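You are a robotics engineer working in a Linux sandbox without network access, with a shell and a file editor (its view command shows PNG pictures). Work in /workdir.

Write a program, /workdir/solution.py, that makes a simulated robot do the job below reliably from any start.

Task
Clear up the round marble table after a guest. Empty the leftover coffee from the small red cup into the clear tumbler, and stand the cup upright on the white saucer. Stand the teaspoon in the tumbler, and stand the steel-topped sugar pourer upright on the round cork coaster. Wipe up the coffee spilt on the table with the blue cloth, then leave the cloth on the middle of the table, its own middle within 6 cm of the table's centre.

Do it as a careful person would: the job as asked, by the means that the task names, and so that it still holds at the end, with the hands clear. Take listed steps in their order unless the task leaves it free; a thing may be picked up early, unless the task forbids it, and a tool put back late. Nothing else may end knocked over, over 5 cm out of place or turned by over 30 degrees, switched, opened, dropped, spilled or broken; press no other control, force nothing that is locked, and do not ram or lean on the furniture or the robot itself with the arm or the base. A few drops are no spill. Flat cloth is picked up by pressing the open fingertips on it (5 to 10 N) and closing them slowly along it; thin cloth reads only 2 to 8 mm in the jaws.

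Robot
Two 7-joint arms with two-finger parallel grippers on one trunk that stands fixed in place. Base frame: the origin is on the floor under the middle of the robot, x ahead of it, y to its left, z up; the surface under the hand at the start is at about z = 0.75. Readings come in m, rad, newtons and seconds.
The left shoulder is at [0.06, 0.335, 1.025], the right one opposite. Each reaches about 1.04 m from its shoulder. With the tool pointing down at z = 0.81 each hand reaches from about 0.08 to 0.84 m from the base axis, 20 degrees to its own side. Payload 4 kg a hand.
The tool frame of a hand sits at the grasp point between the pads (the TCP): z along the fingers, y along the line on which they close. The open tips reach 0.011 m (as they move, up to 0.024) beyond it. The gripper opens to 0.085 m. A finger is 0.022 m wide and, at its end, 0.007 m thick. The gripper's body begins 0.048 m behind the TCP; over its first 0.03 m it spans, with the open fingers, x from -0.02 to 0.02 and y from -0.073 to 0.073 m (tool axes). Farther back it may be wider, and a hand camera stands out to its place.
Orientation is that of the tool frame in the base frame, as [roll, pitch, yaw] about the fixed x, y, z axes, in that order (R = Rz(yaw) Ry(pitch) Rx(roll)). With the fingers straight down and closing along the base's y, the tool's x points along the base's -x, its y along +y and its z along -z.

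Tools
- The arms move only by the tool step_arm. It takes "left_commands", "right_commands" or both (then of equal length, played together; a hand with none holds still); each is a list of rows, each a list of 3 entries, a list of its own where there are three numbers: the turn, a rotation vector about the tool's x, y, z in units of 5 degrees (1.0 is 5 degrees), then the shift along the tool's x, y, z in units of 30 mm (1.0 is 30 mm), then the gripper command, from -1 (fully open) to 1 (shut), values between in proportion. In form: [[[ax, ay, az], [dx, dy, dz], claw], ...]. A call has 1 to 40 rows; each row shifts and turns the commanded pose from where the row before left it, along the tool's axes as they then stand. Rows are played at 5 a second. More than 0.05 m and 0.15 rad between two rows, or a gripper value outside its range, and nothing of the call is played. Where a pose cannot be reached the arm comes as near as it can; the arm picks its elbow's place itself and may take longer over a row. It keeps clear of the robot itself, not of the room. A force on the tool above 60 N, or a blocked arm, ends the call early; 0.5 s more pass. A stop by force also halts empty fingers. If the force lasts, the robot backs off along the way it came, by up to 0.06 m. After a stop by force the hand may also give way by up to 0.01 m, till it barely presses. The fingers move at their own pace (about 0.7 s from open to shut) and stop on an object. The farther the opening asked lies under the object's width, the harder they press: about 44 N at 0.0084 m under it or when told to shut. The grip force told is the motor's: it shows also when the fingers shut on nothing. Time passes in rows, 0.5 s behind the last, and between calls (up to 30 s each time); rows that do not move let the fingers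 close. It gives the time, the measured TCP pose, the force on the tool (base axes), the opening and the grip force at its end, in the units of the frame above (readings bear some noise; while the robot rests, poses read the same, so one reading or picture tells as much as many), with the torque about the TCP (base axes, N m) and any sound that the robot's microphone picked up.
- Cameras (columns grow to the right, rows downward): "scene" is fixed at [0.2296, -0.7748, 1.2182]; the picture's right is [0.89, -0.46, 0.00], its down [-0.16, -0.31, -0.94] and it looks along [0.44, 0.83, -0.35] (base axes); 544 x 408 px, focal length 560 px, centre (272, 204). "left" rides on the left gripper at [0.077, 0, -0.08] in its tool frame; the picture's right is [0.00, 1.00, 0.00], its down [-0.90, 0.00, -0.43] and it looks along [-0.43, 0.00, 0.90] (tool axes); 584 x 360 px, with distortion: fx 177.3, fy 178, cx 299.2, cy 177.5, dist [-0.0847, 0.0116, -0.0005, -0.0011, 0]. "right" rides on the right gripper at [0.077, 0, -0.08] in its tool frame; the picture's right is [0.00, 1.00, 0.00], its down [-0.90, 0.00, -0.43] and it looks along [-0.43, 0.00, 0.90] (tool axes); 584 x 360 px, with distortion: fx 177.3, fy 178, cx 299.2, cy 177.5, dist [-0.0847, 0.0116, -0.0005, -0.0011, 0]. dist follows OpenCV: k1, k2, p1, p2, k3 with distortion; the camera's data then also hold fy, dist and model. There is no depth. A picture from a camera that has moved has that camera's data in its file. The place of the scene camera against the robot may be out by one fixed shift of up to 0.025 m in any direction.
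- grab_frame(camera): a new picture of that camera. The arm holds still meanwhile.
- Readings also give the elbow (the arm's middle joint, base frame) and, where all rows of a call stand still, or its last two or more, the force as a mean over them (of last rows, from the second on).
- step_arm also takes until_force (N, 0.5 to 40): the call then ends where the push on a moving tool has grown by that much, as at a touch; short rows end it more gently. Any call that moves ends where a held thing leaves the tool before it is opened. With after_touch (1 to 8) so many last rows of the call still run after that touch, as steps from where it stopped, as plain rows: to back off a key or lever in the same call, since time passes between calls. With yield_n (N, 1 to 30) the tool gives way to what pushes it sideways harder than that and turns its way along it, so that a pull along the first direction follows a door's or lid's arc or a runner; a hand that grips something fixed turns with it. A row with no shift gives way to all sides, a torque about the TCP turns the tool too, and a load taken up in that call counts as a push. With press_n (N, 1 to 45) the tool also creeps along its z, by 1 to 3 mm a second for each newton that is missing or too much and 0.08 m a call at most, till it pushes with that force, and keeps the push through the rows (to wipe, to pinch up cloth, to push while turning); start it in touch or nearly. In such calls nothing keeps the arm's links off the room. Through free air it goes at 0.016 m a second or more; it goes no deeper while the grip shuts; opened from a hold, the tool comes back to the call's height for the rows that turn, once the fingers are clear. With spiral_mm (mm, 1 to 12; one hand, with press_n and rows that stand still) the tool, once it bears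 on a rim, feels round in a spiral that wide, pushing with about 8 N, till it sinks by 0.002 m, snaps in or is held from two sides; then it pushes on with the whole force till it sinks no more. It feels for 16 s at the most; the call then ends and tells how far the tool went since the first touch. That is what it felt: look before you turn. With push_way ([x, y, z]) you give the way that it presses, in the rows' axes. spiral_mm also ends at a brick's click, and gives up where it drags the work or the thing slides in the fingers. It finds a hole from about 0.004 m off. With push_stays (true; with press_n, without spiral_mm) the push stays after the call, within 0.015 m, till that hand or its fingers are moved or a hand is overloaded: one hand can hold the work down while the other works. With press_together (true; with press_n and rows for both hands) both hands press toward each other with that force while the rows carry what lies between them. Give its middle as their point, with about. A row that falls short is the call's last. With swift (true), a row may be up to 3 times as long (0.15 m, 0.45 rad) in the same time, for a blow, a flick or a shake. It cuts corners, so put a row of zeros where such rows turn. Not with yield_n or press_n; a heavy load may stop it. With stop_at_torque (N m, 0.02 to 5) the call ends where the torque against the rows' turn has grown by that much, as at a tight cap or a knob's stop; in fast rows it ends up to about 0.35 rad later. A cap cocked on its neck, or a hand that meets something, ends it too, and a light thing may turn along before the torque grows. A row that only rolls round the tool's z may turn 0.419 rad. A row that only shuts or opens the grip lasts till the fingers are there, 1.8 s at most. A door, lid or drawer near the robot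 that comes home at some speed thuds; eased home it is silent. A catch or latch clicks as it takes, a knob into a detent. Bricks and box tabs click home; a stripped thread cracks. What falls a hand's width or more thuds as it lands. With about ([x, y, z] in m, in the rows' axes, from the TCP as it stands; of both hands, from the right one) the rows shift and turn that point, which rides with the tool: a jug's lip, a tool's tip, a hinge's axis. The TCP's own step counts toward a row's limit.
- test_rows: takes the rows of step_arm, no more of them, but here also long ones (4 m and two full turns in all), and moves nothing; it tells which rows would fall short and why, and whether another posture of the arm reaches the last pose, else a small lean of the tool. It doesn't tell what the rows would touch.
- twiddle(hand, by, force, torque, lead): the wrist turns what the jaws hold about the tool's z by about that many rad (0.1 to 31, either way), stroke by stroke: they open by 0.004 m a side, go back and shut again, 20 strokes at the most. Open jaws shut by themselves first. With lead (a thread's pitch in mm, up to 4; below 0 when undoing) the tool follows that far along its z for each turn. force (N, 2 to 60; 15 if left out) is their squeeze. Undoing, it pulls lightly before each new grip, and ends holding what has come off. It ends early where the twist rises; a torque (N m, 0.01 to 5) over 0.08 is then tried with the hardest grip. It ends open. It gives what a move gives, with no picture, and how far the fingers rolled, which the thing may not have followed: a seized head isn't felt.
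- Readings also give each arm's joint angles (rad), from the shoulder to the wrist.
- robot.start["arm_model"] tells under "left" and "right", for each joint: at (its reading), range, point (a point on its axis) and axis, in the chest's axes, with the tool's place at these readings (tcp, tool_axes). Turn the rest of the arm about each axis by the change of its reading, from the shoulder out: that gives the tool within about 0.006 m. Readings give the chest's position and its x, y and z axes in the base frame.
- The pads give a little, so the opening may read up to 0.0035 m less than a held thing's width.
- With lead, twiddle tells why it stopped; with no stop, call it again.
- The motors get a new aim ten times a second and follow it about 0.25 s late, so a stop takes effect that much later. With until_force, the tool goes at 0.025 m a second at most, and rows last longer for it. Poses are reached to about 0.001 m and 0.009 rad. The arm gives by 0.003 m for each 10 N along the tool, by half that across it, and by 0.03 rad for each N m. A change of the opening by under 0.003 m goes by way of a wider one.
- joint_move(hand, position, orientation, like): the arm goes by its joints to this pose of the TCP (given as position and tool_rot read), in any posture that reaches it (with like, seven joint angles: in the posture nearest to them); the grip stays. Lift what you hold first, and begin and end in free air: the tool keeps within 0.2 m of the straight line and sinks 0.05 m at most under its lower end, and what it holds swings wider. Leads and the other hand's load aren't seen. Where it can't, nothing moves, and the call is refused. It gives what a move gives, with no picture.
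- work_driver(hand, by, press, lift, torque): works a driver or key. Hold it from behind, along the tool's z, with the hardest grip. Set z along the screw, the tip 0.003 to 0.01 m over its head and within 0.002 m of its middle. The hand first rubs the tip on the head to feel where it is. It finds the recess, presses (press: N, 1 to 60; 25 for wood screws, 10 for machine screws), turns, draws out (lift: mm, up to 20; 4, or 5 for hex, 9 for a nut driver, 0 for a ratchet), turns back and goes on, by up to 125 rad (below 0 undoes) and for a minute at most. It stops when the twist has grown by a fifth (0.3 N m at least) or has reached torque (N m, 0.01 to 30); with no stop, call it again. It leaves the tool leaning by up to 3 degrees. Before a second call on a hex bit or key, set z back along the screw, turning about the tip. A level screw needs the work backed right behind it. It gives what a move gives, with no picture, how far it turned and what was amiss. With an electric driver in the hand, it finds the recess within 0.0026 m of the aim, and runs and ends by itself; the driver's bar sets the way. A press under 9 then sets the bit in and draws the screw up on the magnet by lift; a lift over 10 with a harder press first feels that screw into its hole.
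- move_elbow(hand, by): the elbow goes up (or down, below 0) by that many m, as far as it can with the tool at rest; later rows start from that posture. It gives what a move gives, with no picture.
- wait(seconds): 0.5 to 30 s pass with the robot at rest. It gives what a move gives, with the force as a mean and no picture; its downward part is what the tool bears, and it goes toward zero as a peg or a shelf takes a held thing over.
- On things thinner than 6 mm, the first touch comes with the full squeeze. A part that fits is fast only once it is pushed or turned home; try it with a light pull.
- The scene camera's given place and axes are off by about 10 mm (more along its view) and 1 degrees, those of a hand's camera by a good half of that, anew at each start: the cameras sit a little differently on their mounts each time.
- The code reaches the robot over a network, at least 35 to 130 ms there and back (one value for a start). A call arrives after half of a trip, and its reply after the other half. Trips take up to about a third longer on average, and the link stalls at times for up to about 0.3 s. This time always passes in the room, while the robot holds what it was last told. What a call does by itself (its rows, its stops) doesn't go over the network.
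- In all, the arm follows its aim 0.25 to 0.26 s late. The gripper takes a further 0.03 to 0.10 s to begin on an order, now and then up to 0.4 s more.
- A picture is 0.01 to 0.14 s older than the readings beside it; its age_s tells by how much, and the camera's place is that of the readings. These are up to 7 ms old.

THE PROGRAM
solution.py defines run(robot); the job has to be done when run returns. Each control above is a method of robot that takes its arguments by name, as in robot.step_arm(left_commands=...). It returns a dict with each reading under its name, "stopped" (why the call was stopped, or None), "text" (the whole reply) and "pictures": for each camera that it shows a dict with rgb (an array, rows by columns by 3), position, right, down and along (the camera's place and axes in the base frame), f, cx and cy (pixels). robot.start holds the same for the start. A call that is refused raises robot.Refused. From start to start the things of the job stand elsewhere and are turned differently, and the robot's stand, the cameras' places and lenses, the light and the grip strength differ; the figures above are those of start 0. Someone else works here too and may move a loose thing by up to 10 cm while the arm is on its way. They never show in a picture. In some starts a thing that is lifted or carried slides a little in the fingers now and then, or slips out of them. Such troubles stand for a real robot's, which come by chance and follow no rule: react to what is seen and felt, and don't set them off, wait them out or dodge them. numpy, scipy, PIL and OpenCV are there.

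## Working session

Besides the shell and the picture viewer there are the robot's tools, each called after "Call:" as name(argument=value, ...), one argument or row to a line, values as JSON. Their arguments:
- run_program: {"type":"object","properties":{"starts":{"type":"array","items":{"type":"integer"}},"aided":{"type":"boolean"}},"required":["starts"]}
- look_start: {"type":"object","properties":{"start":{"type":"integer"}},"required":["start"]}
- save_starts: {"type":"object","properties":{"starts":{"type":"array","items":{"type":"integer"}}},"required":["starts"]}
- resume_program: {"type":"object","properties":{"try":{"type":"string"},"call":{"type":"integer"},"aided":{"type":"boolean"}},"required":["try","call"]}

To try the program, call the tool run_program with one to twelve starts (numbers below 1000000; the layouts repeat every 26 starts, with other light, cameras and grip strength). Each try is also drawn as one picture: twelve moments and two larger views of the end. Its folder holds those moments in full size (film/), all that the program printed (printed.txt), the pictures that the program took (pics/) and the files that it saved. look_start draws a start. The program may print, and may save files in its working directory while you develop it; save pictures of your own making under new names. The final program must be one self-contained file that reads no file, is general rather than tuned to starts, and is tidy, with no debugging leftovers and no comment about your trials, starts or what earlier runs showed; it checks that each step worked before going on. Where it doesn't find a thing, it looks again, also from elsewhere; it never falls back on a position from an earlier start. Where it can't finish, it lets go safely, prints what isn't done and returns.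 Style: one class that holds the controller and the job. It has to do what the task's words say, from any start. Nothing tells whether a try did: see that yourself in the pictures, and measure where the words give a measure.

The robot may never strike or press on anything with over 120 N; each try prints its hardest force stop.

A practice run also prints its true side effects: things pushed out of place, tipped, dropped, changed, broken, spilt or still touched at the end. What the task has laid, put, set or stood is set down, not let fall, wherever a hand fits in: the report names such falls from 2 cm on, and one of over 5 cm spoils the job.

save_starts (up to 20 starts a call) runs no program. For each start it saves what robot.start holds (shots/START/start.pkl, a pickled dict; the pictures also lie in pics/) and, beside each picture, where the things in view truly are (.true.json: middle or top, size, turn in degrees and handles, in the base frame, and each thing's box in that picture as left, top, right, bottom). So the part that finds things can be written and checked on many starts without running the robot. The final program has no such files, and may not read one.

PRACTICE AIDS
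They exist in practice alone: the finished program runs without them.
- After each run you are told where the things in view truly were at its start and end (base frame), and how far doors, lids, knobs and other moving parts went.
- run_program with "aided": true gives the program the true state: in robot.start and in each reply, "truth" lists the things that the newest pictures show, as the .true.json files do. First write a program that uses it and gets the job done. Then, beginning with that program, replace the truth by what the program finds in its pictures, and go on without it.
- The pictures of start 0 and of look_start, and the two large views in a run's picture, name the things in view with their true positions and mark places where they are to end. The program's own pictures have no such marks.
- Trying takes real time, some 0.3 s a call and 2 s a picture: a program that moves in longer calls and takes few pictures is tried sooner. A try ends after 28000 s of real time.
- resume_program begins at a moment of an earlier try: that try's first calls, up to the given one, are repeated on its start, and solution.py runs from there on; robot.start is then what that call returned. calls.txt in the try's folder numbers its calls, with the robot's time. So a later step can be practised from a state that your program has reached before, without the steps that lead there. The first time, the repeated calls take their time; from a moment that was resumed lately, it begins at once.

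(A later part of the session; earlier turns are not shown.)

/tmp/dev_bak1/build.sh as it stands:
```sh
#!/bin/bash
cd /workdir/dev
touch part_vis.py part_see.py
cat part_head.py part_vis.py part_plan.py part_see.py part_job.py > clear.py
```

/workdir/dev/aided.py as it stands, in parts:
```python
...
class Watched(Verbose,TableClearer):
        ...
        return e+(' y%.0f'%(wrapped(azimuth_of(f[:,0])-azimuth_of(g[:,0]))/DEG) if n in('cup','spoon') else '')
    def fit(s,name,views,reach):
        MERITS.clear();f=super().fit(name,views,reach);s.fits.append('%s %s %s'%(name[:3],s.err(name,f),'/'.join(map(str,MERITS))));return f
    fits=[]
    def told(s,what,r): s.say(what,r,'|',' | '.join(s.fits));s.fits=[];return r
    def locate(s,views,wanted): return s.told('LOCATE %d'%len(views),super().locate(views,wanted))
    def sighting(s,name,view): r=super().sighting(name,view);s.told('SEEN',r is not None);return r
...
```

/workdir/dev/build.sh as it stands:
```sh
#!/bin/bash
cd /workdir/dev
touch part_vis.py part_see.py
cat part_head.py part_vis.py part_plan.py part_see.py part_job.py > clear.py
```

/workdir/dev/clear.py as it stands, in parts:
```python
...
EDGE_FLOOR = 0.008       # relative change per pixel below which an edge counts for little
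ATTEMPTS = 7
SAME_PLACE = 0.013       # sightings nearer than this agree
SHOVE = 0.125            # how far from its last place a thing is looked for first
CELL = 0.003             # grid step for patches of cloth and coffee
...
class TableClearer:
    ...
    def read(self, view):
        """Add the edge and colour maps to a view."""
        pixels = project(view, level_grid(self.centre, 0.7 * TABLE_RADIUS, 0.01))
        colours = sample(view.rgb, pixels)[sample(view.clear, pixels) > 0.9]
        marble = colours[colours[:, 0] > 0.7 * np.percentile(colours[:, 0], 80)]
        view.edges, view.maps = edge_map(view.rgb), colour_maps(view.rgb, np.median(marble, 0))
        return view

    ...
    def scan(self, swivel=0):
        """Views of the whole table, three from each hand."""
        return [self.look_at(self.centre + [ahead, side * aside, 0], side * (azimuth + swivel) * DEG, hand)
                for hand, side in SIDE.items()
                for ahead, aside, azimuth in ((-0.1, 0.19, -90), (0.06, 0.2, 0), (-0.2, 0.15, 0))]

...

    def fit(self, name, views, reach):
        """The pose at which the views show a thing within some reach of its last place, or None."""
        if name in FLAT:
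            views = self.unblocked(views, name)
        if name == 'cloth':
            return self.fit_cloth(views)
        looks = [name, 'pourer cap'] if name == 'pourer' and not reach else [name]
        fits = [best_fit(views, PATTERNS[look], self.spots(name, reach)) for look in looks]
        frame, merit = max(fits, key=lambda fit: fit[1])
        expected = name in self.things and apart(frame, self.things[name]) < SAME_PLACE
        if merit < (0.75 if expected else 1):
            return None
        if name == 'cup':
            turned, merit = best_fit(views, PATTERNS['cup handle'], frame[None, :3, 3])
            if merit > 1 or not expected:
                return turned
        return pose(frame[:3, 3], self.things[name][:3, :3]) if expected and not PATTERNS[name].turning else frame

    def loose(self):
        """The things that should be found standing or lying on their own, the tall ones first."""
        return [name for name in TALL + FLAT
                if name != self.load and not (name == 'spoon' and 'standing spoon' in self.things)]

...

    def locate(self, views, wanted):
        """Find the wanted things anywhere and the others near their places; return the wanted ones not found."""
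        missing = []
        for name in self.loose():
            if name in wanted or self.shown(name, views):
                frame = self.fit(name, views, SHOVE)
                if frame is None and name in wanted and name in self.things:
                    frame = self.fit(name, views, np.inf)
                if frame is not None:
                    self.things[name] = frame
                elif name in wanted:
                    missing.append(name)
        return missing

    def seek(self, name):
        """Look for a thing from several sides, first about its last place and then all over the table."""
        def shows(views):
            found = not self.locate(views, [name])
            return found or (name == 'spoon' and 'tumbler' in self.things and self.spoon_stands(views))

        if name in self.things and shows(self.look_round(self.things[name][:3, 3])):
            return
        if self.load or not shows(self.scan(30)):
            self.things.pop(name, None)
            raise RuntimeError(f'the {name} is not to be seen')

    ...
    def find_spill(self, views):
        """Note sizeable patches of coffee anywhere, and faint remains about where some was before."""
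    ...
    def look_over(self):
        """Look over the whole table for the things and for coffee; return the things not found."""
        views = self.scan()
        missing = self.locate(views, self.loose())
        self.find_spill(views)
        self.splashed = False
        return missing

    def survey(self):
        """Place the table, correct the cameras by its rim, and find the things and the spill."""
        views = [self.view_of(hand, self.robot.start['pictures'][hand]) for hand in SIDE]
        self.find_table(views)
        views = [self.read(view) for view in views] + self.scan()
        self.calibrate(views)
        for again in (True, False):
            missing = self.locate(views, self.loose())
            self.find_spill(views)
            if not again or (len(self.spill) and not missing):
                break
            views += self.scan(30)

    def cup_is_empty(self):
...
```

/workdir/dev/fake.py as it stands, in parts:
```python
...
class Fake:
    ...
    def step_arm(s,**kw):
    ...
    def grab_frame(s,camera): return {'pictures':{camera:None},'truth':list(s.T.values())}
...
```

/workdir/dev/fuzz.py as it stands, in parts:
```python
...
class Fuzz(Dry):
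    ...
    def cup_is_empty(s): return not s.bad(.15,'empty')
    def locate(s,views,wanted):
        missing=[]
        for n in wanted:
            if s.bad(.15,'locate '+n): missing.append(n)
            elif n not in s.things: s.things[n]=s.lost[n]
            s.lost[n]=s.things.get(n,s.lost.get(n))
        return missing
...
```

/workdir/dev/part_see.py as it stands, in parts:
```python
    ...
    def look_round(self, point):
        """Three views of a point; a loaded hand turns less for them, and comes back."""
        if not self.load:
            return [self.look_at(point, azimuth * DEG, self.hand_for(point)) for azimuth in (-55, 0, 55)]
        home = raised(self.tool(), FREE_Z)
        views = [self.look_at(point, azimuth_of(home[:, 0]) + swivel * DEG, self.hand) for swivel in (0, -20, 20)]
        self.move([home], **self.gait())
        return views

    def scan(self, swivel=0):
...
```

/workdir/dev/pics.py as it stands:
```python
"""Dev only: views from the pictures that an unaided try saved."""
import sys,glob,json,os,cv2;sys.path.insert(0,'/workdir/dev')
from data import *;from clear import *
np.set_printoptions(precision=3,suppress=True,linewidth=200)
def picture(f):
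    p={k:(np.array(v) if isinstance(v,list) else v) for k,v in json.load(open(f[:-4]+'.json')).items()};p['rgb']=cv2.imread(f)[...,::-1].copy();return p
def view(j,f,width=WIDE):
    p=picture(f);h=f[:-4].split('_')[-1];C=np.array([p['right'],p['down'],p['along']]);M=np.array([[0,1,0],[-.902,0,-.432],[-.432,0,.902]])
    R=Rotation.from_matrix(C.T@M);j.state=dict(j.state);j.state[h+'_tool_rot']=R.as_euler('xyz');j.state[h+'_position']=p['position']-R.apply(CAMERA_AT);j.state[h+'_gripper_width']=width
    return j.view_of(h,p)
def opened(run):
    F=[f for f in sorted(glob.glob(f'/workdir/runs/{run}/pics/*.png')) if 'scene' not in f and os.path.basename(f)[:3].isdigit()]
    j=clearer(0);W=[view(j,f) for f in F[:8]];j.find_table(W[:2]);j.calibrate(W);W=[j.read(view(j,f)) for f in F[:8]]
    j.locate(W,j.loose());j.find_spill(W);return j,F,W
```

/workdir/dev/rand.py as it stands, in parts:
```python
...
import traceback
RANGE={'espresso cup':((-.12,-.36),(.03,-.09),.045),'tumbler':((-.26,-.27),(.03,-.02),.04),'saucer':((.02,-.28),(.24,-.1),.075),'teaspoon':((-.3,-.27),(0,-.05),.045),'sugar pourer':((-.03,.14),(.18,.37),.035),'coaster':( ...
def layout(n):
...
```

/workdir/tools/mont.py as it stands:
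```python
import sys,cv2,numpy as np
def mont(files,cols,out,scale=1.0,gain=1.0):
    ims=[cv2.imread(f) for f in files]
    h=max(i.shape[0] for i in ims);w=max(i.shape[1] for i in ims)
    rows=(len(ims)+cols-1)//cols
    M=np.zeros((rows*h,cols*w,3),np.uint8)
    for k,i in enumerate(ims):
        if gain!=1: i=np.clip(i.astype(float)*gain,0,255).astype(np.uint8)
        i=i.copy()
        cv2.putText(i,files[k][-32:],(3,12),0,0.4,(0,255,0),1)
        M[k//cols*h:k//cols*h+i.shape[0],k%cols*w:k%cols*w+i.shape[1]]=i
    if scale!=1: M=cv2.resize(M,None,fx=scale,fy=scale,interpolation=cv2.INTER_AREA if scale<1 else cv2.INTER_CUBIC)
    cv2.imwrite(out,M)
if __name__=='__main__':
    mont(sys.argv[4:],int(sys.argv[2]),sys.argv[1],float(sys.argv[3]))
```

View /workdir/view/a.png

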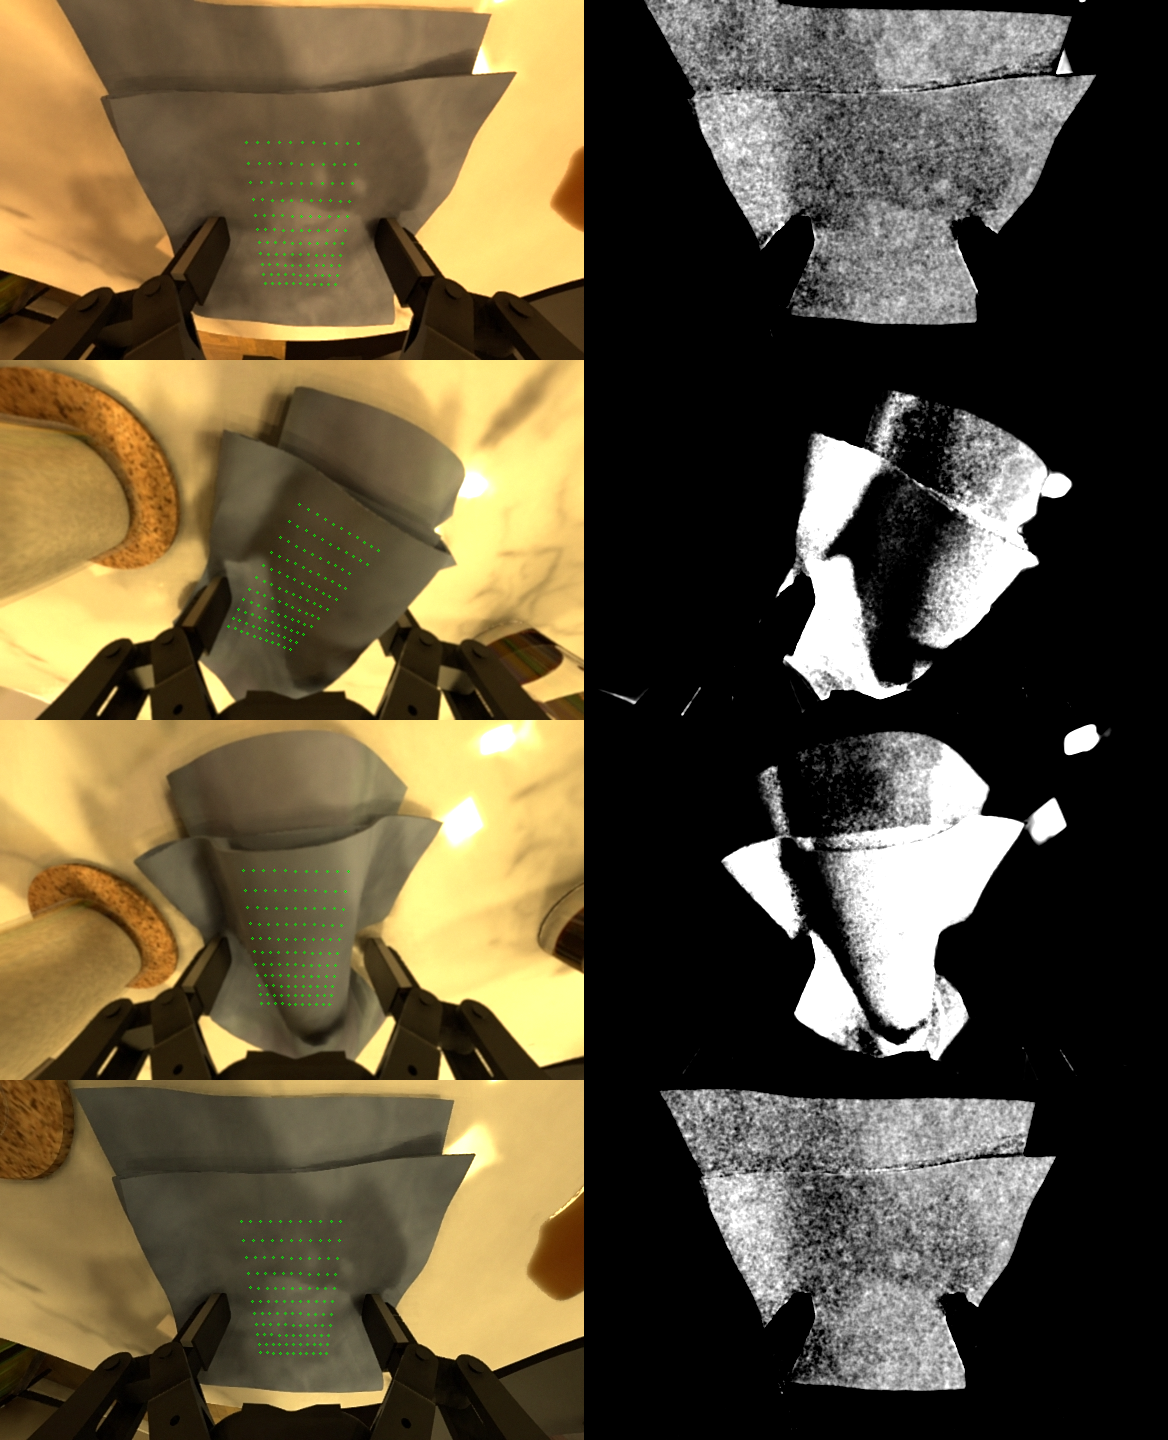

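```bash
cd /workdir; python - <<'E'
import re
p='dev/part_see.py';s=open(p).read()
def rep(a,b):
    global s
    assert s.count(a)==1,(a,s.count(a));s=s.replace(a,b)
rep("def fit(self, name, views, reach):","def fit(self, name, views, reach, bar=1):")
rep("if merit < (0.75 if expected else 1):\n            return None\n        if name == 'cup':","if merit < (0.75 if expected else bar):\n            return None\n        if name == 'cup':")
rep("def locate(self, views, wanted):","def locate(self, views, wanted, bar=1):")
rep("""                frame = self.fit(name, views, SHOVE)
                if frame is None and name in wanted and name in self.things:
                    frame = self.fit(name, views, np.inf)
""","""                frame = self.fit(name, views, SHOVE) if name in self.things else None
                if frame is None and name in wanted:
                    frame = self.fit(name, views, np.inf, bar)
""")
rep("""        if self.load or not shows(self.scan(30)):
""","""        if self.load or (not shows(views := self.scan(30)) and self.locate(views, [name], LOW_BAR)):
""")
rep("""        for again in (True, False):
            missing = self.locate(views, self.loose())
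            self.find_spill(views)
            if not again or (len(self.spill) and not missing):
                break
            views += self.scan(30)
""","""        missing = self.locate(views, self.loose())
        self.find_spill(views)
        if missing or not len(self.spill):
            views += self.scan(30)
            self.locate(views, self.loose(), LOW_BAR)
            self.find_spill(views)
""")
open(p,'w').write(s)
p='dev/part_head.py';s=open(p).read()
rep("ATTEMPTS = 7\n","ATTEMPTS = 7\nLOW_BAR = 0.85           # share of the least score that will do for the best match of a repeated search\n")
open(p,'w').write(s)
E
sed -i 's/def fit(s,name,views,reach):/def fit(s,name,views,reach,bar=1):/; s/f=super().fit(name,views,reach)/f=super().fit(name,views,reach,bar)/; s/def locate(s,views,wanted)/def locate(s,views,wanted,bar=1)/; s/super().locate(views,wanted)/super().locate(views,wanted,bar)/' dev/aided.py dev/fake.py dev/fuzz.py; bash dev/build.sh; grep -n "def seek" -A14 dev/clear.py; cat tools/lay.py; cat dev/fake.py; ls shots
```

```text
937:    def seek(self, name):
938-        """Look for a thing from several sides, first about its last place and then all over the table."""
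939-        def shows(views):
940-            found = not self.locate(views, [name])
941-            return found or (name == 'spoon' and 'tumbler' in self.things and self.spoon_stands(views))
942-
943-        if name in self.things and shows(self.look_round(self.things[name][:3, 3])):
944-            return
945-        if self.load or (not shows(views := self.scan(30)) and self.locate(views, [name], LOW_BAR)):
946-            self.things.pop(name, None)
947-            raise RuntimeError(f'the {name} is not to be seen')
948-
949-    def sighting(self, name, view):
950-        """A thing's pose if a close view shows it about where it should be, or else None."""
951-        frame = self.fit(name, [view], 0)
import sys,pickle,numpy as np,cv2
sys.path.insert(0,'tools')
from truth import truth
S=[int(a) for a in sys.argv[1:]]
tiles=[]
for s in S:
    d=truth(s); st=pickle.load(open(f'shots/{s}/start.pkl','rb'))
    T=d['round marble table']['top']
    print(s,'table',T,'L',st['left_position'],st['left_tool_rot'],'R',st['right_position'],st['right_tool_rot'],'scene',st['pictures']['scene']['position'],st['pictures']['scene']['f'], 'chest',st['chest position'])
    p=st['pictures']['left']; print('     ',p['f'],p['cx'],p['cy'],p['dist'],p['rgb'].shape, st['pictures']['scene']['rgb'].shape, st['pictures']['scene'].get('dist'))
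    im=np.full((400,400,3),255,np.uint8)
    P=lambda x,y:(int(200-(y-T[1])*450),int(200-(x-T[0])*450))
    cv2.circle(im,P(T[0],T[1]),int(.39*450),(0,0,0))
    for n,t in d.items():
        if 'corners' in t: cv2.polylines(im,[np.array([P(c[0],c[1]) for c in t['corners']])],True,(255,0,0))
        elif 'centre' in t:
            c=t['centre']
            if n=='teaspoon':
                a=np.radians(t['yaw']);u=np.array([np.cos(a),np.sin(a)])*.07
                cv2.line(im,P(c[0]-u[0],c[1]-u[1]),P(c[0]+u[0],c[1]+u[1]),(0,0,0),2); cv2.circle(im,P(c[0]+u[0]*.7,c[1]+u[1]*.7),6,(0,0,0))
            else:
                cv2.circle(im,P(c[0],c[1]),int(t['size'][1]*225),(0,0,255) if 'cup' in n else (0,100,0)); cv2.putText(im,n[:4],P(c[0],c[1]+.03),0,.35,(0,0,0))
            for h in t.get('handles',[]): cv2.circle(im,P(h[0],h[1]),3,(255,0,255),-1)
    cv2.putText(im,f'{s} {T[:2]}',(5,15),0,.5,(0,0,0))
    tiles.append(im)
while len(tiles)%5: tiles.append(np.zeros_like(im))
cv2.imwrite('view/a.png',np.vstack([np.hstack(tiles[i:i+5]) for i in range(0,len(tiles),5)]))
"""Dev only: a kinematic stand-in for the robot, to test the planner."""
import sys,pickle,copy,os,io,contextlib
sys.path.insert(0,'/workdir/dev');sys.path.insert(0,'/workdir/tools')
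from aided import *
from truth import truth
class Fake:
    class Refused(Exception): pass
    def __init__(s,n,jit=0,seed=0):
        s.start=pickle.load(open(f'/workdir/shots/{n}/start.pkl','rb'));s.T=truth(n)
        rng=np.random.default_rng(seed)
        if jit:
            C=np.array(s.T['round marble table']['top'])
            R={'espresso cup':.045,'tumbler':.04,'saucer':.075,'teaspoon':.06,'sugar pourer':.034,'coaster':.05}
            for k in ('espresso cup','teaspoon'): s.T[k]['yaw']=rng.uniform(-180,180)
            for k in rng.permutation(list(R))[:jit]:
                for _ in range(100):
                    p=np.array(s.T[k]['centre'])+rng.uniform(.03,.1)*heading(rng.uniform(0,6.3))
                    ok=np.linalg.norm((p-C)[:2])<.385-R[k] and all(np.linalg.norm((p-s.T[o]['centre'])[:2])>R[k]+R[o]+.02 for o in R if o!=k)
                    ok=ok and box_distances(p*[1,1,0],np.array([(C[0]+.247,C[1],0,.06,.115,0,1),(C[0]-.177,C[1]+.147,-.75,.09,.08,0,1),(C[0]-.28,C[1]-.045,0,0,0,.06,1)])).min()>R[k]+.02
                    if ok: s.T[k]['centre']=list(p);break
        s.start['truth']=list(s.T.values())
        s.st={k:v for k,v in s.start.items() if k not in('pictures','truth','arm_model')};s.st['text']=''
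        s.arms={h:arm_chain(s.start['arm_model'][h],np.array(s.start['chest position'])) for h in SIDE}
    def put(s,h,q):
        T=forward(s.arms[h],q)[0][0];s.st=dict(s.st)
        s.st[h+'_joint angles']=list(q[0]);s.st[h+'_position']=list(T[:3,3].round(4));s.st[h+'_tool_rot']=list(Rotation.from_matrix(T[:3,:3]).as_euler('xyz'))
    def step_arm(s,**kw):
        h='left' if 'left_commands' in kw else 'right';q=np.array([s.st[h+'_joint angles']]);T=forward(s.arms[h],q)[0][0]
        for r,d,c in kw[h+'_commands']:
            assert np.linalg.norm(d)*.03<=.05 and np.linalg.norm(r)*5*DEG<=.15 and -1<=c<=1
            T=T@pose(np.array(d)*.03,turn(np.array(r)*5*DEG));q,e=inverse(s.arms[h],q,T[None],3);q=np.clip(q,s.arms[h].low,s.arms[h].high)
        s.put(h,q);s.st['time_s']=round(s.st['time_s']+.2*len(kw[h+'_commands'])+.6,1)
        who=[sys._getframe(i).f_code.co_name for i in range(2,8)]
        s.st['stopped']='touch' if 'until_force' in kw and 'pick_round' not in who else None
        w=(1-c)/2*WIDE;s.st[h+'_gripper_width']=w if w>0 else (.008 if 'clear_spoon' in who or 'clear_spill' in who else .06)
        return s.st
    def joint_move(s,hand,position,orientation,like):
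        q,e=inverse(s.arms[hand],np.array([like]),pose(np.array(position),Rotation.from_euler('xyz',orientation).as_matrix())[None],20);s.put(hand,q);s.st['time_s']+=5;s.st['stopped']=None;return s.st
    def wait(s,seconds): return s.st
    def grab_frame(s,camera): return {'pictures':{camera:None},'truth':list(s.T.values())}
class Dry(Watched):
    wiped=False
    def look(s): return 1
    def wipe(s): super().wipe();s.wiped=True
    def survey(s):
        s.centre=np.array(s.T['round marble table']['top'])
        for n,t in s.T.items():
            if n in NAMES.values(): s.things[n]=frame_of(t)
        s.things['tissue box']=pose(s.centre+[0.247,0,0],np.eye(3))
        g=level_grid(np.zeros(3),.06,CELL);s.spill=s.centre+[-.284,-.04,0]+g[np.hypot(g[...,0]/.044,g[...,1]/.052)<1];s.scan()
    def sighting(s,name,view): return s.things[name]
    def shown(s,name,views): return False
    def cloth_is_below(s): return True
    def cup_is_empty(s): return True
    def locate(s,*a): return []
    def follow_load(s,frames,view): return frames
    def find_spill(s,*a): s.spill=[] if s.wiped else s.spill;s.say('cloth off',np.linalg.norm(s.things['cloth'][:2,3]-s.centre[:2]).round(3))
    def spoon_stands(s,v):
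        a=azimuth_of(-s.things.pop('spoon')[:,0]);s.things['standing spoon']=pose(s.things['tumbler'][:3,3]+.03*heading(a),turn(a*Z));return True
    def lower(s,above,down): s.move([above,down]);return True
    def approach(s,name,*a):
        if s.load and LOOKS: s.look_round(s.things[name][:3,3])
        return super().approach(name,*a)
LOOKS=int(os.environ.get('LOOKS',0))
if __name__=='__main__':
    os.makedirs('/tmp/fake%d'%os.getpid(),exist_ok=True);os.chdir('/tmp/fake%d'%os.getpid())
    jit=int(sys.argv[1])
    for a in sys.argv[2:]:
        n=int(a);f=Fake(n%13,jit,n);j=Dry(f);j.run()
        print('== start',n,'time',f.st['time_s'])
        for l in open('log.txt'):
            if l.startswith('  ') and not('viewing' in l and 'FAILED' not in l and float(l.split('cost ')[1].split()[0])<4): print(l.rstrip()[:200])
0
1
10
11
12
15
2
3
4
5
6
7
8
9
```

```bash
cd /workdir; python - <<'E'
p='dev/part_see.py';s=open(p).read()
def rep(a,b):
    global s
    assert s.count(a)==1,(a,s.count(a));s=s.replace(a,b)
rep("""        def shows(views):
            found = not self.locate(views, [name])
""","""        def shows(views, bar=1):
            found = not self.locate(views, [name], bar)
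""")
rep("""        if self.load or (not shows(views := self.scan(30)) and self.locate(views, [name], LOW_BAR)):
            self.things.pop(name, None)
            raise RuntimeError(f'the {name} is not to be seen')
""","""        if not self.load:
            views = self.scan(30)
            if shows(views) or shows(views, LOW_BAR):
                return
        self.things.pop(name, None)
        raise RuntimeError(f'the {name} is not to be seen')
""")
open(p,'w').write(s)
E
bash dev/build.sh; sed -i "s/'sugar pourer':((-.03,.14),(.18,.37),.035)/'sugar pourer':((-.24,.14),(.25,.37),.035)/; s/'espresso cup':((-.12,-.36),(.03,-.09),.045)/'espresso cup':((-.16,-.36),(.05,-.09),.045)/" dev/rand.py; sed -i 's/s.spill=\[\] if s.wiped/s.spill=np.empty((0,3)) if s.wiped/' dev/fake.py; cd dev; export OMP_NUM_THREADS=1; (timeout 1700 python rand.py $(seq 400 449) > /tmp/rd1.txt 2>&1 &) ; timeout 1700 python rand.py $(seq 450 499) > /tmp/rd2.txt 2>&1; sleep 30
```

```text
Still running in the background as job /tmp/bash_jobs.1000/55574328807f (pid 8011).
```

```bash
cat /tmp/rd1.txt /tmp/rd2.txt | wc -l; cat /tmp/rd1.txt /tmp/rd2.txt | grep -v "OK .*\]  $" | cut -c1-330
```

```text
100
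```

```bash
cd /workdir; bash dev/build.sh; cp dev/clear.py solution.py; cp dev/clear.py keep/v3.py; awk 'length>120' solution.py; cd dev; export OMP_NUM_THREADS=1; cat > /tmp/t17b.py <<'E'
import sys;sys.path.insert(0,'/workdir/dev')
from pics import *
j,F,W=opened('040_start17')
print(sorted(j.things))
W+=[j.read(view(j,f)) for f in F[8:14]]
print(j.locate(W,j.loose(),LOW_BAR),{k:v[:2,3] for k,v in j.things.items()})
E
python /tmp/t17b.py; timeout 300 python fuzz.py 1 103 106 107 | cut -c1-200
```

```text
['cloth', 'coaster', 'cup', 'saucer', 'spoon', 'tissue box', 'tumbler']
[] {'tissue box': array([0.848, 0.049]), 'tumbler': array([ 0.586, -0.005]), 'cup': array([ 0.485, -0.186]), 'cloth': array([0.431, 0.193]), 'coaster': array([0.742, 0.32 ]), 'saucer': array([ 0.749, -0.214]), 'spoon': array([ 0.343, -0.165]), 'pourer': array([0.406, 0.359])}
103 The table is cleared.  16  
106 The table is cleared.  10  
107 The table is cleared.  8  
```

Call:
run_program(
  starts=[22,23,24,25],
)

```text
start 22: the program ran to its end; ended at 270 s after 123 calls; force stops 0; side effects: none; picture: runs/041_start22/film.png
truly, at the start (base frame, m): espresso cup middle [0.575, -0.244, 0.778], turned 87.0 degrees; tumbler middle [0.535, -0.021, 0.796], turned 45.0 degrees; saucer middle [0.854, -0.172, 0.76], turned 92.0 degrees; teaspoon middle [0.423, -0.167, 0.757], turned -124.0 degrees; sugar pourer middle [0.686, 0.296, 0.817], turned 123.0 degrees; coaster middle [0.891, 0.256, 0.753], turned -74.0 degrees; microfibre cloth middle [0.476, 0.197, 0.757]; round marble table top [0.653, 0.05, 0.75], turned -90.0 degrees
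truly, at the end (base frame, m): espresso cup middle [0.85, -0.174, 0.784], turned -164.0 degrees; tumbler middle [0.535, -0.021, 0.796], turned 45.0 degrees; saucer middle [0.854, -0.172, 0.76], turned 92.0 degrees; teaspoon middle [0.532, -0.009, 0.817], turned -78.0 degrees; sugar pourer middle [0.891, 0.256, 0.823], turned 123.0 degrees; coaster middle [0.891, 0.256, 0.753], turned -74.0 degrees; microfibre cloth middle [0.657, 0.045, 0.774]; round marble table top [0.653, 0.05, 0.75], turned -90.0 degrees
Trouble: the spoon is not between the fingers.
The table is cleared.

start 23: the program ran to its end; ended at 1087 s after 434 calls; force stops 0; side effects: espresso cup broken; picture: runs/041_start23/film.png
truly, at the start (base frame, m): espresso cup middle [0.625, -0.357, 0.778], turned -92.0 degrees; tumbler middle [0.603, -0.178, 0.796], turned 131.0 degrees; saucer middle [0.844, -0.243, 0.76], turned -83.0 degrees; teaspoon middle [0.408, -0.177, 0.757], turned 120.0 degrees; sugar pourer middle [0.68, 0.361, 0.817], turned 92.0 degrees; coaster middle [0.671, 0.131, 0.753], turned -102.0 degrees; microfibre cloth middle [0.476, 0.147, 0.757]; round marble table top [0.653, 0.0, 0.75], turned -90.0 degrees
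truly, at the end (base frame, m): espresso cup middle [8.037, -18.986, -59.977], turned -106.0 degrees; tumbler middle [0.603, -0.178, 0.796], turned 131.0 degrees; saucer middle [0.844, -0.243, 0.76], turned -83.0 degrees; teaspoon middle [0.602, -0.165, 0.817], turned -92.0 degrees; sugar pourer middle [0.671, 0.13, 0.823], turned 72.0 degrees; coaster middle [0.671, 0.131, 0.753], turned -102.0 degrees; microfibre cloth middle [0.652, -0.01, 0.774]; round marble table top [0.653, 0.0, 0.75], turned -90.0 degrees
Trouble: the cup is not in the fingers.
Trouble: the cup is not to be seen.
Trouble: the cup is not to be seen.
Trouble: the cup is not to be seen.
Trouble: the cup is not to be seen.
Trouble: the cup is not to be seen.
Trouble: the cup is not to be seen.
Trouble: the right hand fell short (out of reach).
Trouble: there is no clear way for the arm.
Trouble: there is no clear way for the arm.
Trouble: there is no clear way for the arm.
Trouble: there is no clear way for the arm.
Trouble: there is no clear way for the arm.
Not done: empty the cup and stand it on the saucer; wipe up the spill and leave the cloth in the middle.

start 24: the program ran to its end; ended at 244 s after 109 calls; force stops 0; side effects: none; picture: runs/041_start24/film.png
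truly, at the start (base frame, m): espresso cup middle [0.599, -0.177, 0.778], turned 38.0 degrees; tumbler middle [0.608, 0.049, 0.796], turned -61.0 degrees; saucer middle [0.8, -0.114, 0.76], turned -167.0 degrees; teaspoon middle [0.483, -0.127, 0.757], turned 86.0 degrees; sugar pourer middle [0.763, 0.408, 0.817], turned 79.0 degrees; coaster middle [0.869, 0.293, 0.753], turned 76.0 degrees; microfibre cloth middle [0.526, 0.247, 0.757]; round marble table top [0.703, 0.1, 0.75], turned -90.0 degrees
truly, at the end (base frame, m): espresso cup middle [0.812, -0.111, 0.784], turned 23.0 degrees; tumbler middle [0.608, 0.049, 0.796], turned -61.0 degrees; saucer middle [0.8, -0.114, 0.76], turned -167.0 degrees; teaspoon middle [0.601, 0.06, 0.817], turned -60.0 degrees; sugar pourer middle [0.869, 0.294, 0.823], turned 59.0 degrees; coaster middle [0.869, 0.293, 0.753], turned 76.0 degrees; microfibre cloth middle [0.716, 0.112, 0.775]; round marble table top [0.703, 0.1, 0.75], turned -90.0 degrees
The table is cleared.

start 25: the program ran to its end; ended at 276 s after 122 calls; force stops 0; side effects: none; picture: runs/041_start25/film.png
truly, at the start (base frame, m): espresso cup middle [0.644, -0.307, 0.778], turned 25.0 degrees; tumbler middle [0.639, -0.072, 0.796], turned 36.0 degrees; saucer middle [0.885, -0.236, 0.76], turned -14.0 degrees; teaspoon middle [0.618, -0.176, 0.757], turned -12.0 degrees; sugar pourer middle [0.575, 0.333, 0.817], turned -156.0 degrees; coaster middle [0.9, 0.217, 0.753], turned 170.0 degrees; microfibre cloth middle [0.526, 0.147, 0.757]; round marble table top [0.703, 0.0, 0.75], turned -90.0 degrees
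truly, at the end (base frame, m): espresso cup middle [0.902, -0.23, 0.784], turned 40.0 degrees; tumbler middle [0.639, -0.072, 0.796], turned 36.0 degrees; saucer middle [0.885, -0.236, 0.76], turned -14.0 degrees; teaspoon middle [0.635, -0.06, 0.817], turned -71.0 degrees; sugar pourer middle [0.901, 0.217, 0.823], turned -116.0 degrees; coaster middle [0.9, 0.217, 0.753], turned 170.0 degrees; microfibre cloth middle [0.741, 0.016, 0.772]; round marble table top [0.703, 0.0, 0.75], turned -90.0 degrees
Trouble: the spoon is not between the fingers.
The table is cleared.
```

```bash
cd /workdir; sed -n 14,40p runs/041_start23/calls.txt | awk '{printf "%s|", $0} END {print ""}'; ls runs/041_start23/ runs/041_start23/film; ls runs/041_start23/pics | grep png | head -24 | tr '\n' ' '; P=runs/041_start23/pics; python tools/mont.py view/a.png 3 0.8 $(ls $P/*.png | sed -n 10,18p)
```

```text
14 36.6 s step_arm|15 36.7 s grab_frame|16 58.6 s joint_move|17 59.4 s step_arm|18 60.8 s step_arm|19 60.9 s grab_frame|20 62.0 s step_arm|21 62.1 s grab_frame|22 65.7 s step_arm|23 65.8 s grab_frame|24 67.6 s step_arm|25 70.3 s step_arm|26 71.9 s step_arm|27 73.3 s step_arm|28 77.8 s step_arm|29 77.9 s grab_frame|30 80.2 s step_arm|31 80.2 s grab_frame|32 82.5 s step_arm|33 82.6 s grab_frame|34 88.0 s joint_move|35 89.8 s step_arm|36 89.9 s grab_frame|37 94.9 s joint_move|38 95.7 s step_arm|39 95.7 s grab_frame|40 99.3 s joint_move|
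runs/041_start23/:
calls.txt
film
film.png
pics
printed.txt
solution.py

runs/041_start23/film:
00_0s.png
01_59s.png
02_88s.png
03_130s.png
04_169s.png
05_258s.png
06_330s.png
07_463s.png
08_580s.png
09_809s.png
10_950s.png
11_1087s.png
000_left.png 000_right.png 000_scene.png 004_left.png 007_left.png 009_left.png 013_right.png 016_right.png 020_right.png 025_right.png 027_right.png 030_right.png 038_right.png 040_right.png 042_right.png 046_left.png 050_left.png 054_left.png 058_right.png 062_right.png 064_right.png 071_left.png 073_left.png 076_left.png 
```

View /workdir/view/a.png

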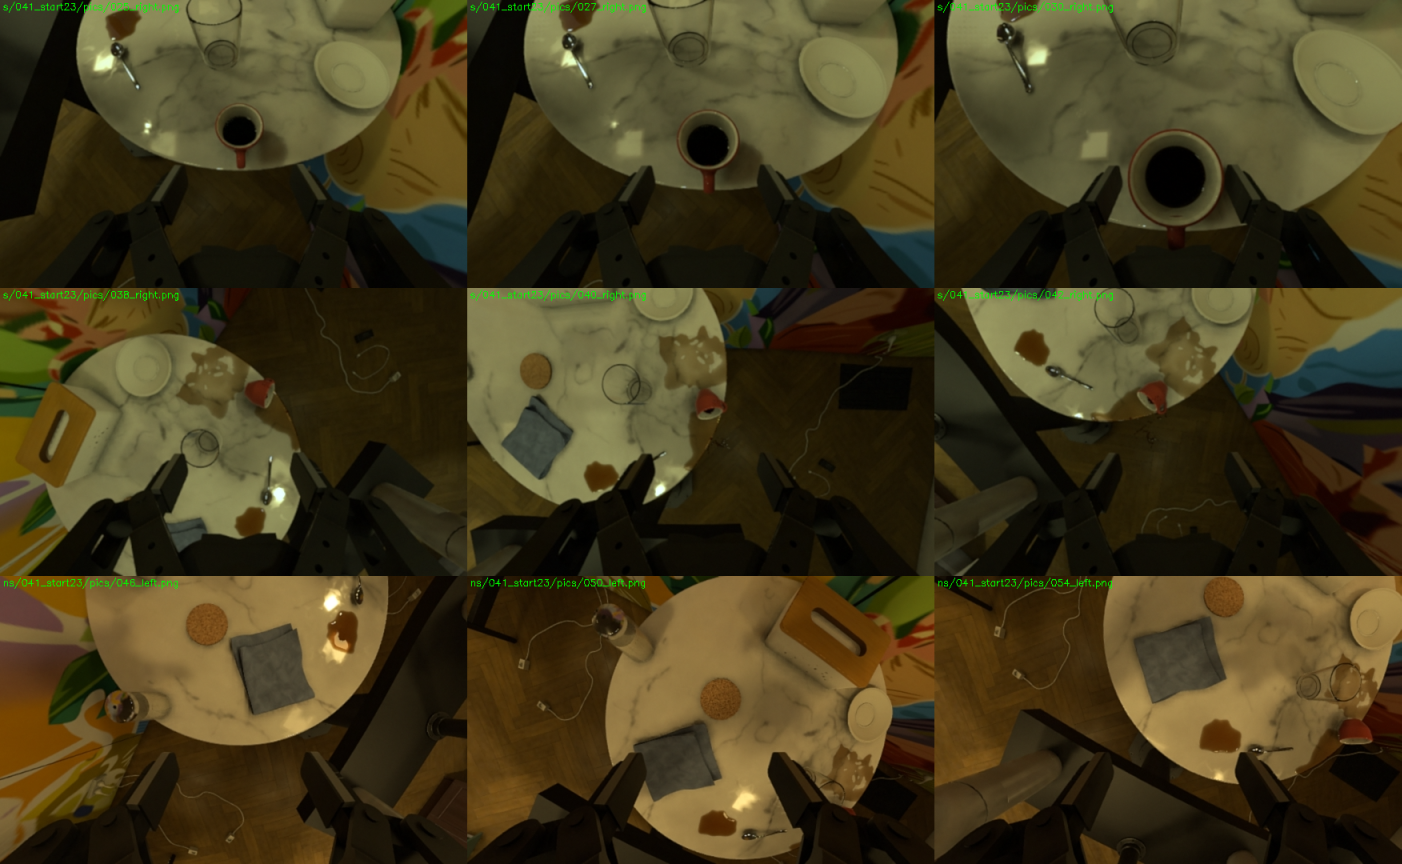

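```bash
cd /workdir; cat > solution.py <<'E'
def run(robot):
    print(robot.start['text'][:1500])
    robot.grab_frame(camera='right')
E
grep -h "left the\|no longer\|leaves" runs/*/log.txt | cut -c1-60,200-420 | head; grep -l "is not in the fingers" runs/*/printed.txt | while read f; do echo $f $(grep -h "not in the fingers\|has slid" $f); done; python tools/mont.py view/a.png 3 0.8 runs/041_start23/film/0[1-2]* runs/041_start23/film/0[7-9]* runs/041_start23/film/1[0]*
```

```text
17 step_arm right 1 play<<module> {} t 86.9 p [0.4886, -0.20the tool; the comma 
47 step_arm right 8 play<move<pick_spoon {} t 133.0 p [0.488ing left the tool; the comma 
50 step_arm right 21 play<move<approach {} t 131.1 p [0.519,ng left the tool; the comm ['heard: thud']
49 step_arm right 8 play<move<pick_spoon {} t 125.5 p [0.644g left the tool; the comma 
runs/010_start5/printed.txt Trouble: the spoon is not in the fingers.
runs/010_start9/printed.txt Trouble: the spoon is not in the fingers.
runs/012_start5/printed.txt Trouble: the spoon is not in the fingers.
runs/018_start33/printed.txt Trouble: the spoon is not in the fingers.
runs/027_start15/printed.txt Trouble: the cup is not in the fingers. Trouble: the spoon is not in the fingers.
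runs/039_start79/printed.txt Trouble: the spoon is not in the fingers. The pourer has slid 9 mm in the fingers.
runs/041_start23/printed.txt Trouble: the cup is not in the fingers.
```

Call:
resume_program(
  try="041_start23",
  call=25,
  aided=true,
)

```text
start 23: the program ran to its end; ended at 71 s after 1 calls; force stops 0; side effects: spilled 7 ml or g; something was spilt; picture: runs/042_start23/film.png
truly, at the start (base frame, m): espresso cup middle [0.625, -0.357, 0.778], turned -92.0 degrees; tumbler middle [0.603, -0.178, 0.796], turned 131.0 degrees; saucer middle [0.844, -0.243, 0.76], turned -83.0 degrees; teaspoon middle [0.408, -0.177, 0.757], turned 120.0 degrees; sugar pourer middle [0.68, 0.361, 0.817], turned 92.0 degrees; coaster middle [0.671, 0.131, 0.753], turned -102.0 degrees; microfibre cloth middle [0.476, 0.147, 0.757]; round marble table top [0.653, 0.0, 0.75], turned -90.0 degrees
truly, at the end (base frame, m): espresso cup middle [0.615, -0.335, 0.778], turned -83.0 degrees; tumbler middle [0.603, -0.178, 0.796], turned 131.0 degrees; saucer middle [0.844, -0.243, 0.76], turned -83.0 degrees; teaspoon middle [0.408, -0.177, 0.757], turned 120.0 degrees; sugar pourer middle [0.68, 0.361, 0.817], turned 92.0 degrees; coaster middle [0.671, 0.131, 0.753], turned -102.0 degrees; microfibre cloth middle [0.476, 0.147, 0.757]; round marble table top [0.653, 0.0, 0.75], turned -90.0 degrees
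time_s: 71.1
left_position: [0.3002, 0.42, 1.0497]
left_tool_rot: [3.136, -0.607, -0.435]
left_wrist_force: [0.4, 0.3, -1.7]
left_moment: [-0.02, 0.0, 0.02]
left_gripper_width: 0.085
left_gripper_force: 0.1
left_joint angles: [0.766, -0.885, 0.791, 2.258, 0.41, 1.004, 0.3]
left_elbow: [-0.1663, 0.558, 1.2942]
right_position: [0.6232, -0.3512, 0.9184]
right_tool_rot: [3.135, -0.693, 1.539]
right_wrist_force: [-0.4, -0.1, 0.4]
right_moment: [0.01, 0.02, -0.03]
right_gripper_width: 0.0
right_gripper_force: 28.0
right_joint angles: [-0.752, 1.025, -0.876, 1.173, 0.031, 1.255, 1.684]
right_elbow: [0.3167, -0.5799, 1.2466]
right joints allow a turn about the tool's z of: [5.411, -1.92]
chest position: [-0.0, 0.0001, 1.0248]
chest axes: [[1.0, 0.0, 0.0], [0.0, 1.0, 0.0], [0.0, 0.0, 1.0]]
stopped in row 10 (right hand): the held thing left the tool; the commanded pose is now the measured one
```

View /workdir/view/a.png

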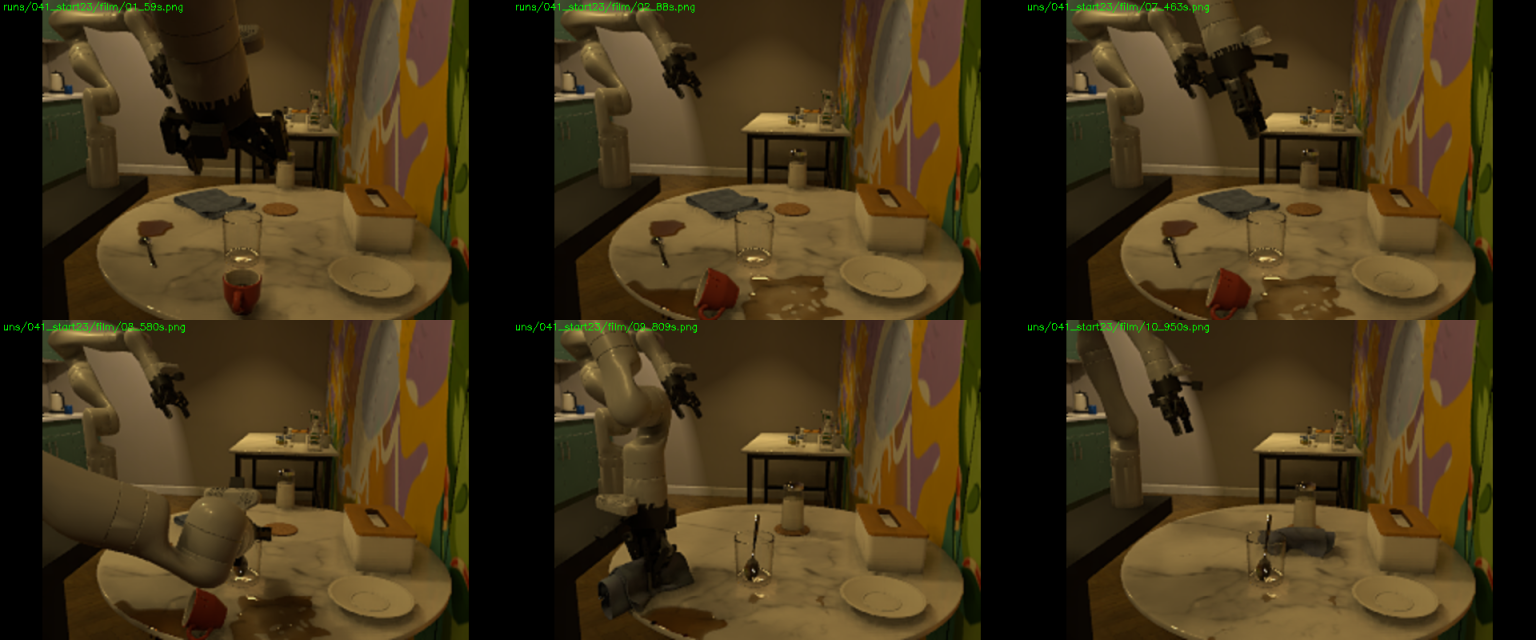

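```bash
cd /workdir; cat > solution.py <<'E'
import sys;sys.path.insert(0,'/workdir/dev')
import numpy as np
from scipy.spatial.transform import Rotation
def show(tag,r):
    print(tag,r['time_s'],r['right_position'],'F',r['right_wrist_force'],'M',r['right_moment'],'w',r['right_gripper_width'],r['right_gripper_force'],r['stopped'])
def cup(robot):
    g=robot.grab_frame(camera='right')
    print('   ',[(t['centre'],t.get('yaw'),t.get('tilt')) for t in g['truth'] if 'cup' in t['name']])
def run(robot):
    r=robot.start;show('start',r);cup(robot)
    R=Rotation.from_euler('xyz',r['right_tool_rot']).as_matrix()
    s=np.linspace(0,1,11);s=np.diff(s*s*(3-2*s))*0.14
    r=robot.step_arm(right_commands=[[[0,0,0],(np.array([0,0,d])@R/.03).tolist(),1] for d in s]);show('lift',r);cup(robot)
E
grep -h "grip<pick_round" runs/0{14,15,17,18,26,31,37,39}*/log.txt | grep right | sed 's/.* w \([0-9.]*\) \([0-9.]*\) q.*/\1\/\2/' | tr '\n' ' '
```

```text
0.0604/24.3 0.0597/37.4 0.0602/31.6 0.0597/23.0 0.0598/32.7 0.0601/37.3 0.06/22.5 0.0595/29.5 0.0597/31.6 0.0596/32.3 0.0597/27.9 0.0598/22.5 0.0599/44.0 0.0595/22.9 0.0614/36.5 0.0607/31.8 0.0604/24.5 0.0601/22.7 0.0599/31.4 0.0601/35.9 0.0598/25.0 0.06/24.5 0.0593/19.8 0.0593/19.5 0.0597/30.6 0.0597/38.3 0.0605/36.1 0.0597/24.5 0.0606/41.3 
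```

Call:
resume_program(
  try="041_start23",
  call=24,
  aided=true,
)

```text
start 23: the program ran to its end; ended at 71 s after 3 calls; force stops 0; side effects: espresso cup tipped; spilled 28 ml or g; something was spilt; picture: runs/043_start23/film.png
truly, at the start (base frame, m): espresso cup middle [0.625, -0.357, 0.778], turned -92.0 degrees; tumbler middle [0.603, -0.178, 0.796], turned 131.0 degrees; saucer middle [0.844, -0.243, 0.76], turned -83.0 degrees; teaspoon middle [0.408, -0.177, 0.757], turned 120.0 degrees; sugar pourer middle [0.68, 0.361, 0.817], turned 92.0 degrees; coaster middle [0.671, 0.131, 0.753], turned -102.0 degrees; microfibre cloth middle [0.476, 0.147, 0.757]; round marble table top [0.653, 0.0, 0.75], turned -90.0 degrees
truly, at the end (base frame, m): espresso cup middle [0.63, -0.355, 0.772], turned -131.0 degrees; tumbler middle [0.603, -0.178, 0.796], turned 131.0 degrees; saucer middle [0.844, -0.243, 0.76], turned -83.0 degrees; teaspoon middle [0.408, -0.177, 0.757], turned 120.0 degrees; sugar pourer middle [0.68, 0.361, 0.817], turned 92.0 degrees; coaster middle [0.671, 0.131, 0.753], turned -102.0 degrees; microfibre cloth middle [0.476, 0.147, 0.757]; round marble table top [0.653, 0.0, 0.75], turned -90.0 degrees
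start 68.4 [0.6236, -0.3516, 0.7897] F [0.0, 0.6, 1.8] M [0.01, 0.06, 0.05] w 0.0598 34.7 None
    [([0.624, -0.357, 0.778], -92.0, 0)]
lift 71.0 [0.6229, -0.3508, 0.9211] F [-0.1, 0.9, -0.2] M [-0.07, -0.02, 0.0] w 0.0 27.6 stopped in row 10 (right hand): the held thing left the tool; the commanded pose is now the measured one
    [([0.63, -0.355, 0.772], -131.0, 67)]
```

```bash
cd /workdir; cat > solution.py <<'E'
import sys;sys.path.insert(0,'/workdir/dev')
import numpy as np
from scipy.spatial.transform import Rotation
def show(tag,r):
    print(tag,r['time_s'],r['right_position'],'F',r['right_wrist_force'],'M',r['right_moment'],'w',r['right_gripper_width'],r['right_gripper_force'],r['stopped'] or '',end=' ')
def cup(robot):
    g=robot.grab_frame(camera='right')
    print([(t['centre'],t.get('yaw'),t.get('tilt')) for t in g['truth'] if 'cup' in t['name']])
def run(robot):
    r=robot.start;show('start',r);cup(robot)
    R=Rotation.from_euler('xyz',r['right_tool_rot']).as_matrix()
    for k in range(12):
        r=robot.step_arm(right_commands=[[[0,0,0],(np.array([0,0,.012])@R/.03).tolist(),1]]);show('lift',r);cup(robot)
        if r['right_gripper_width']<.01: break
E
```

```text
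(no output)
```

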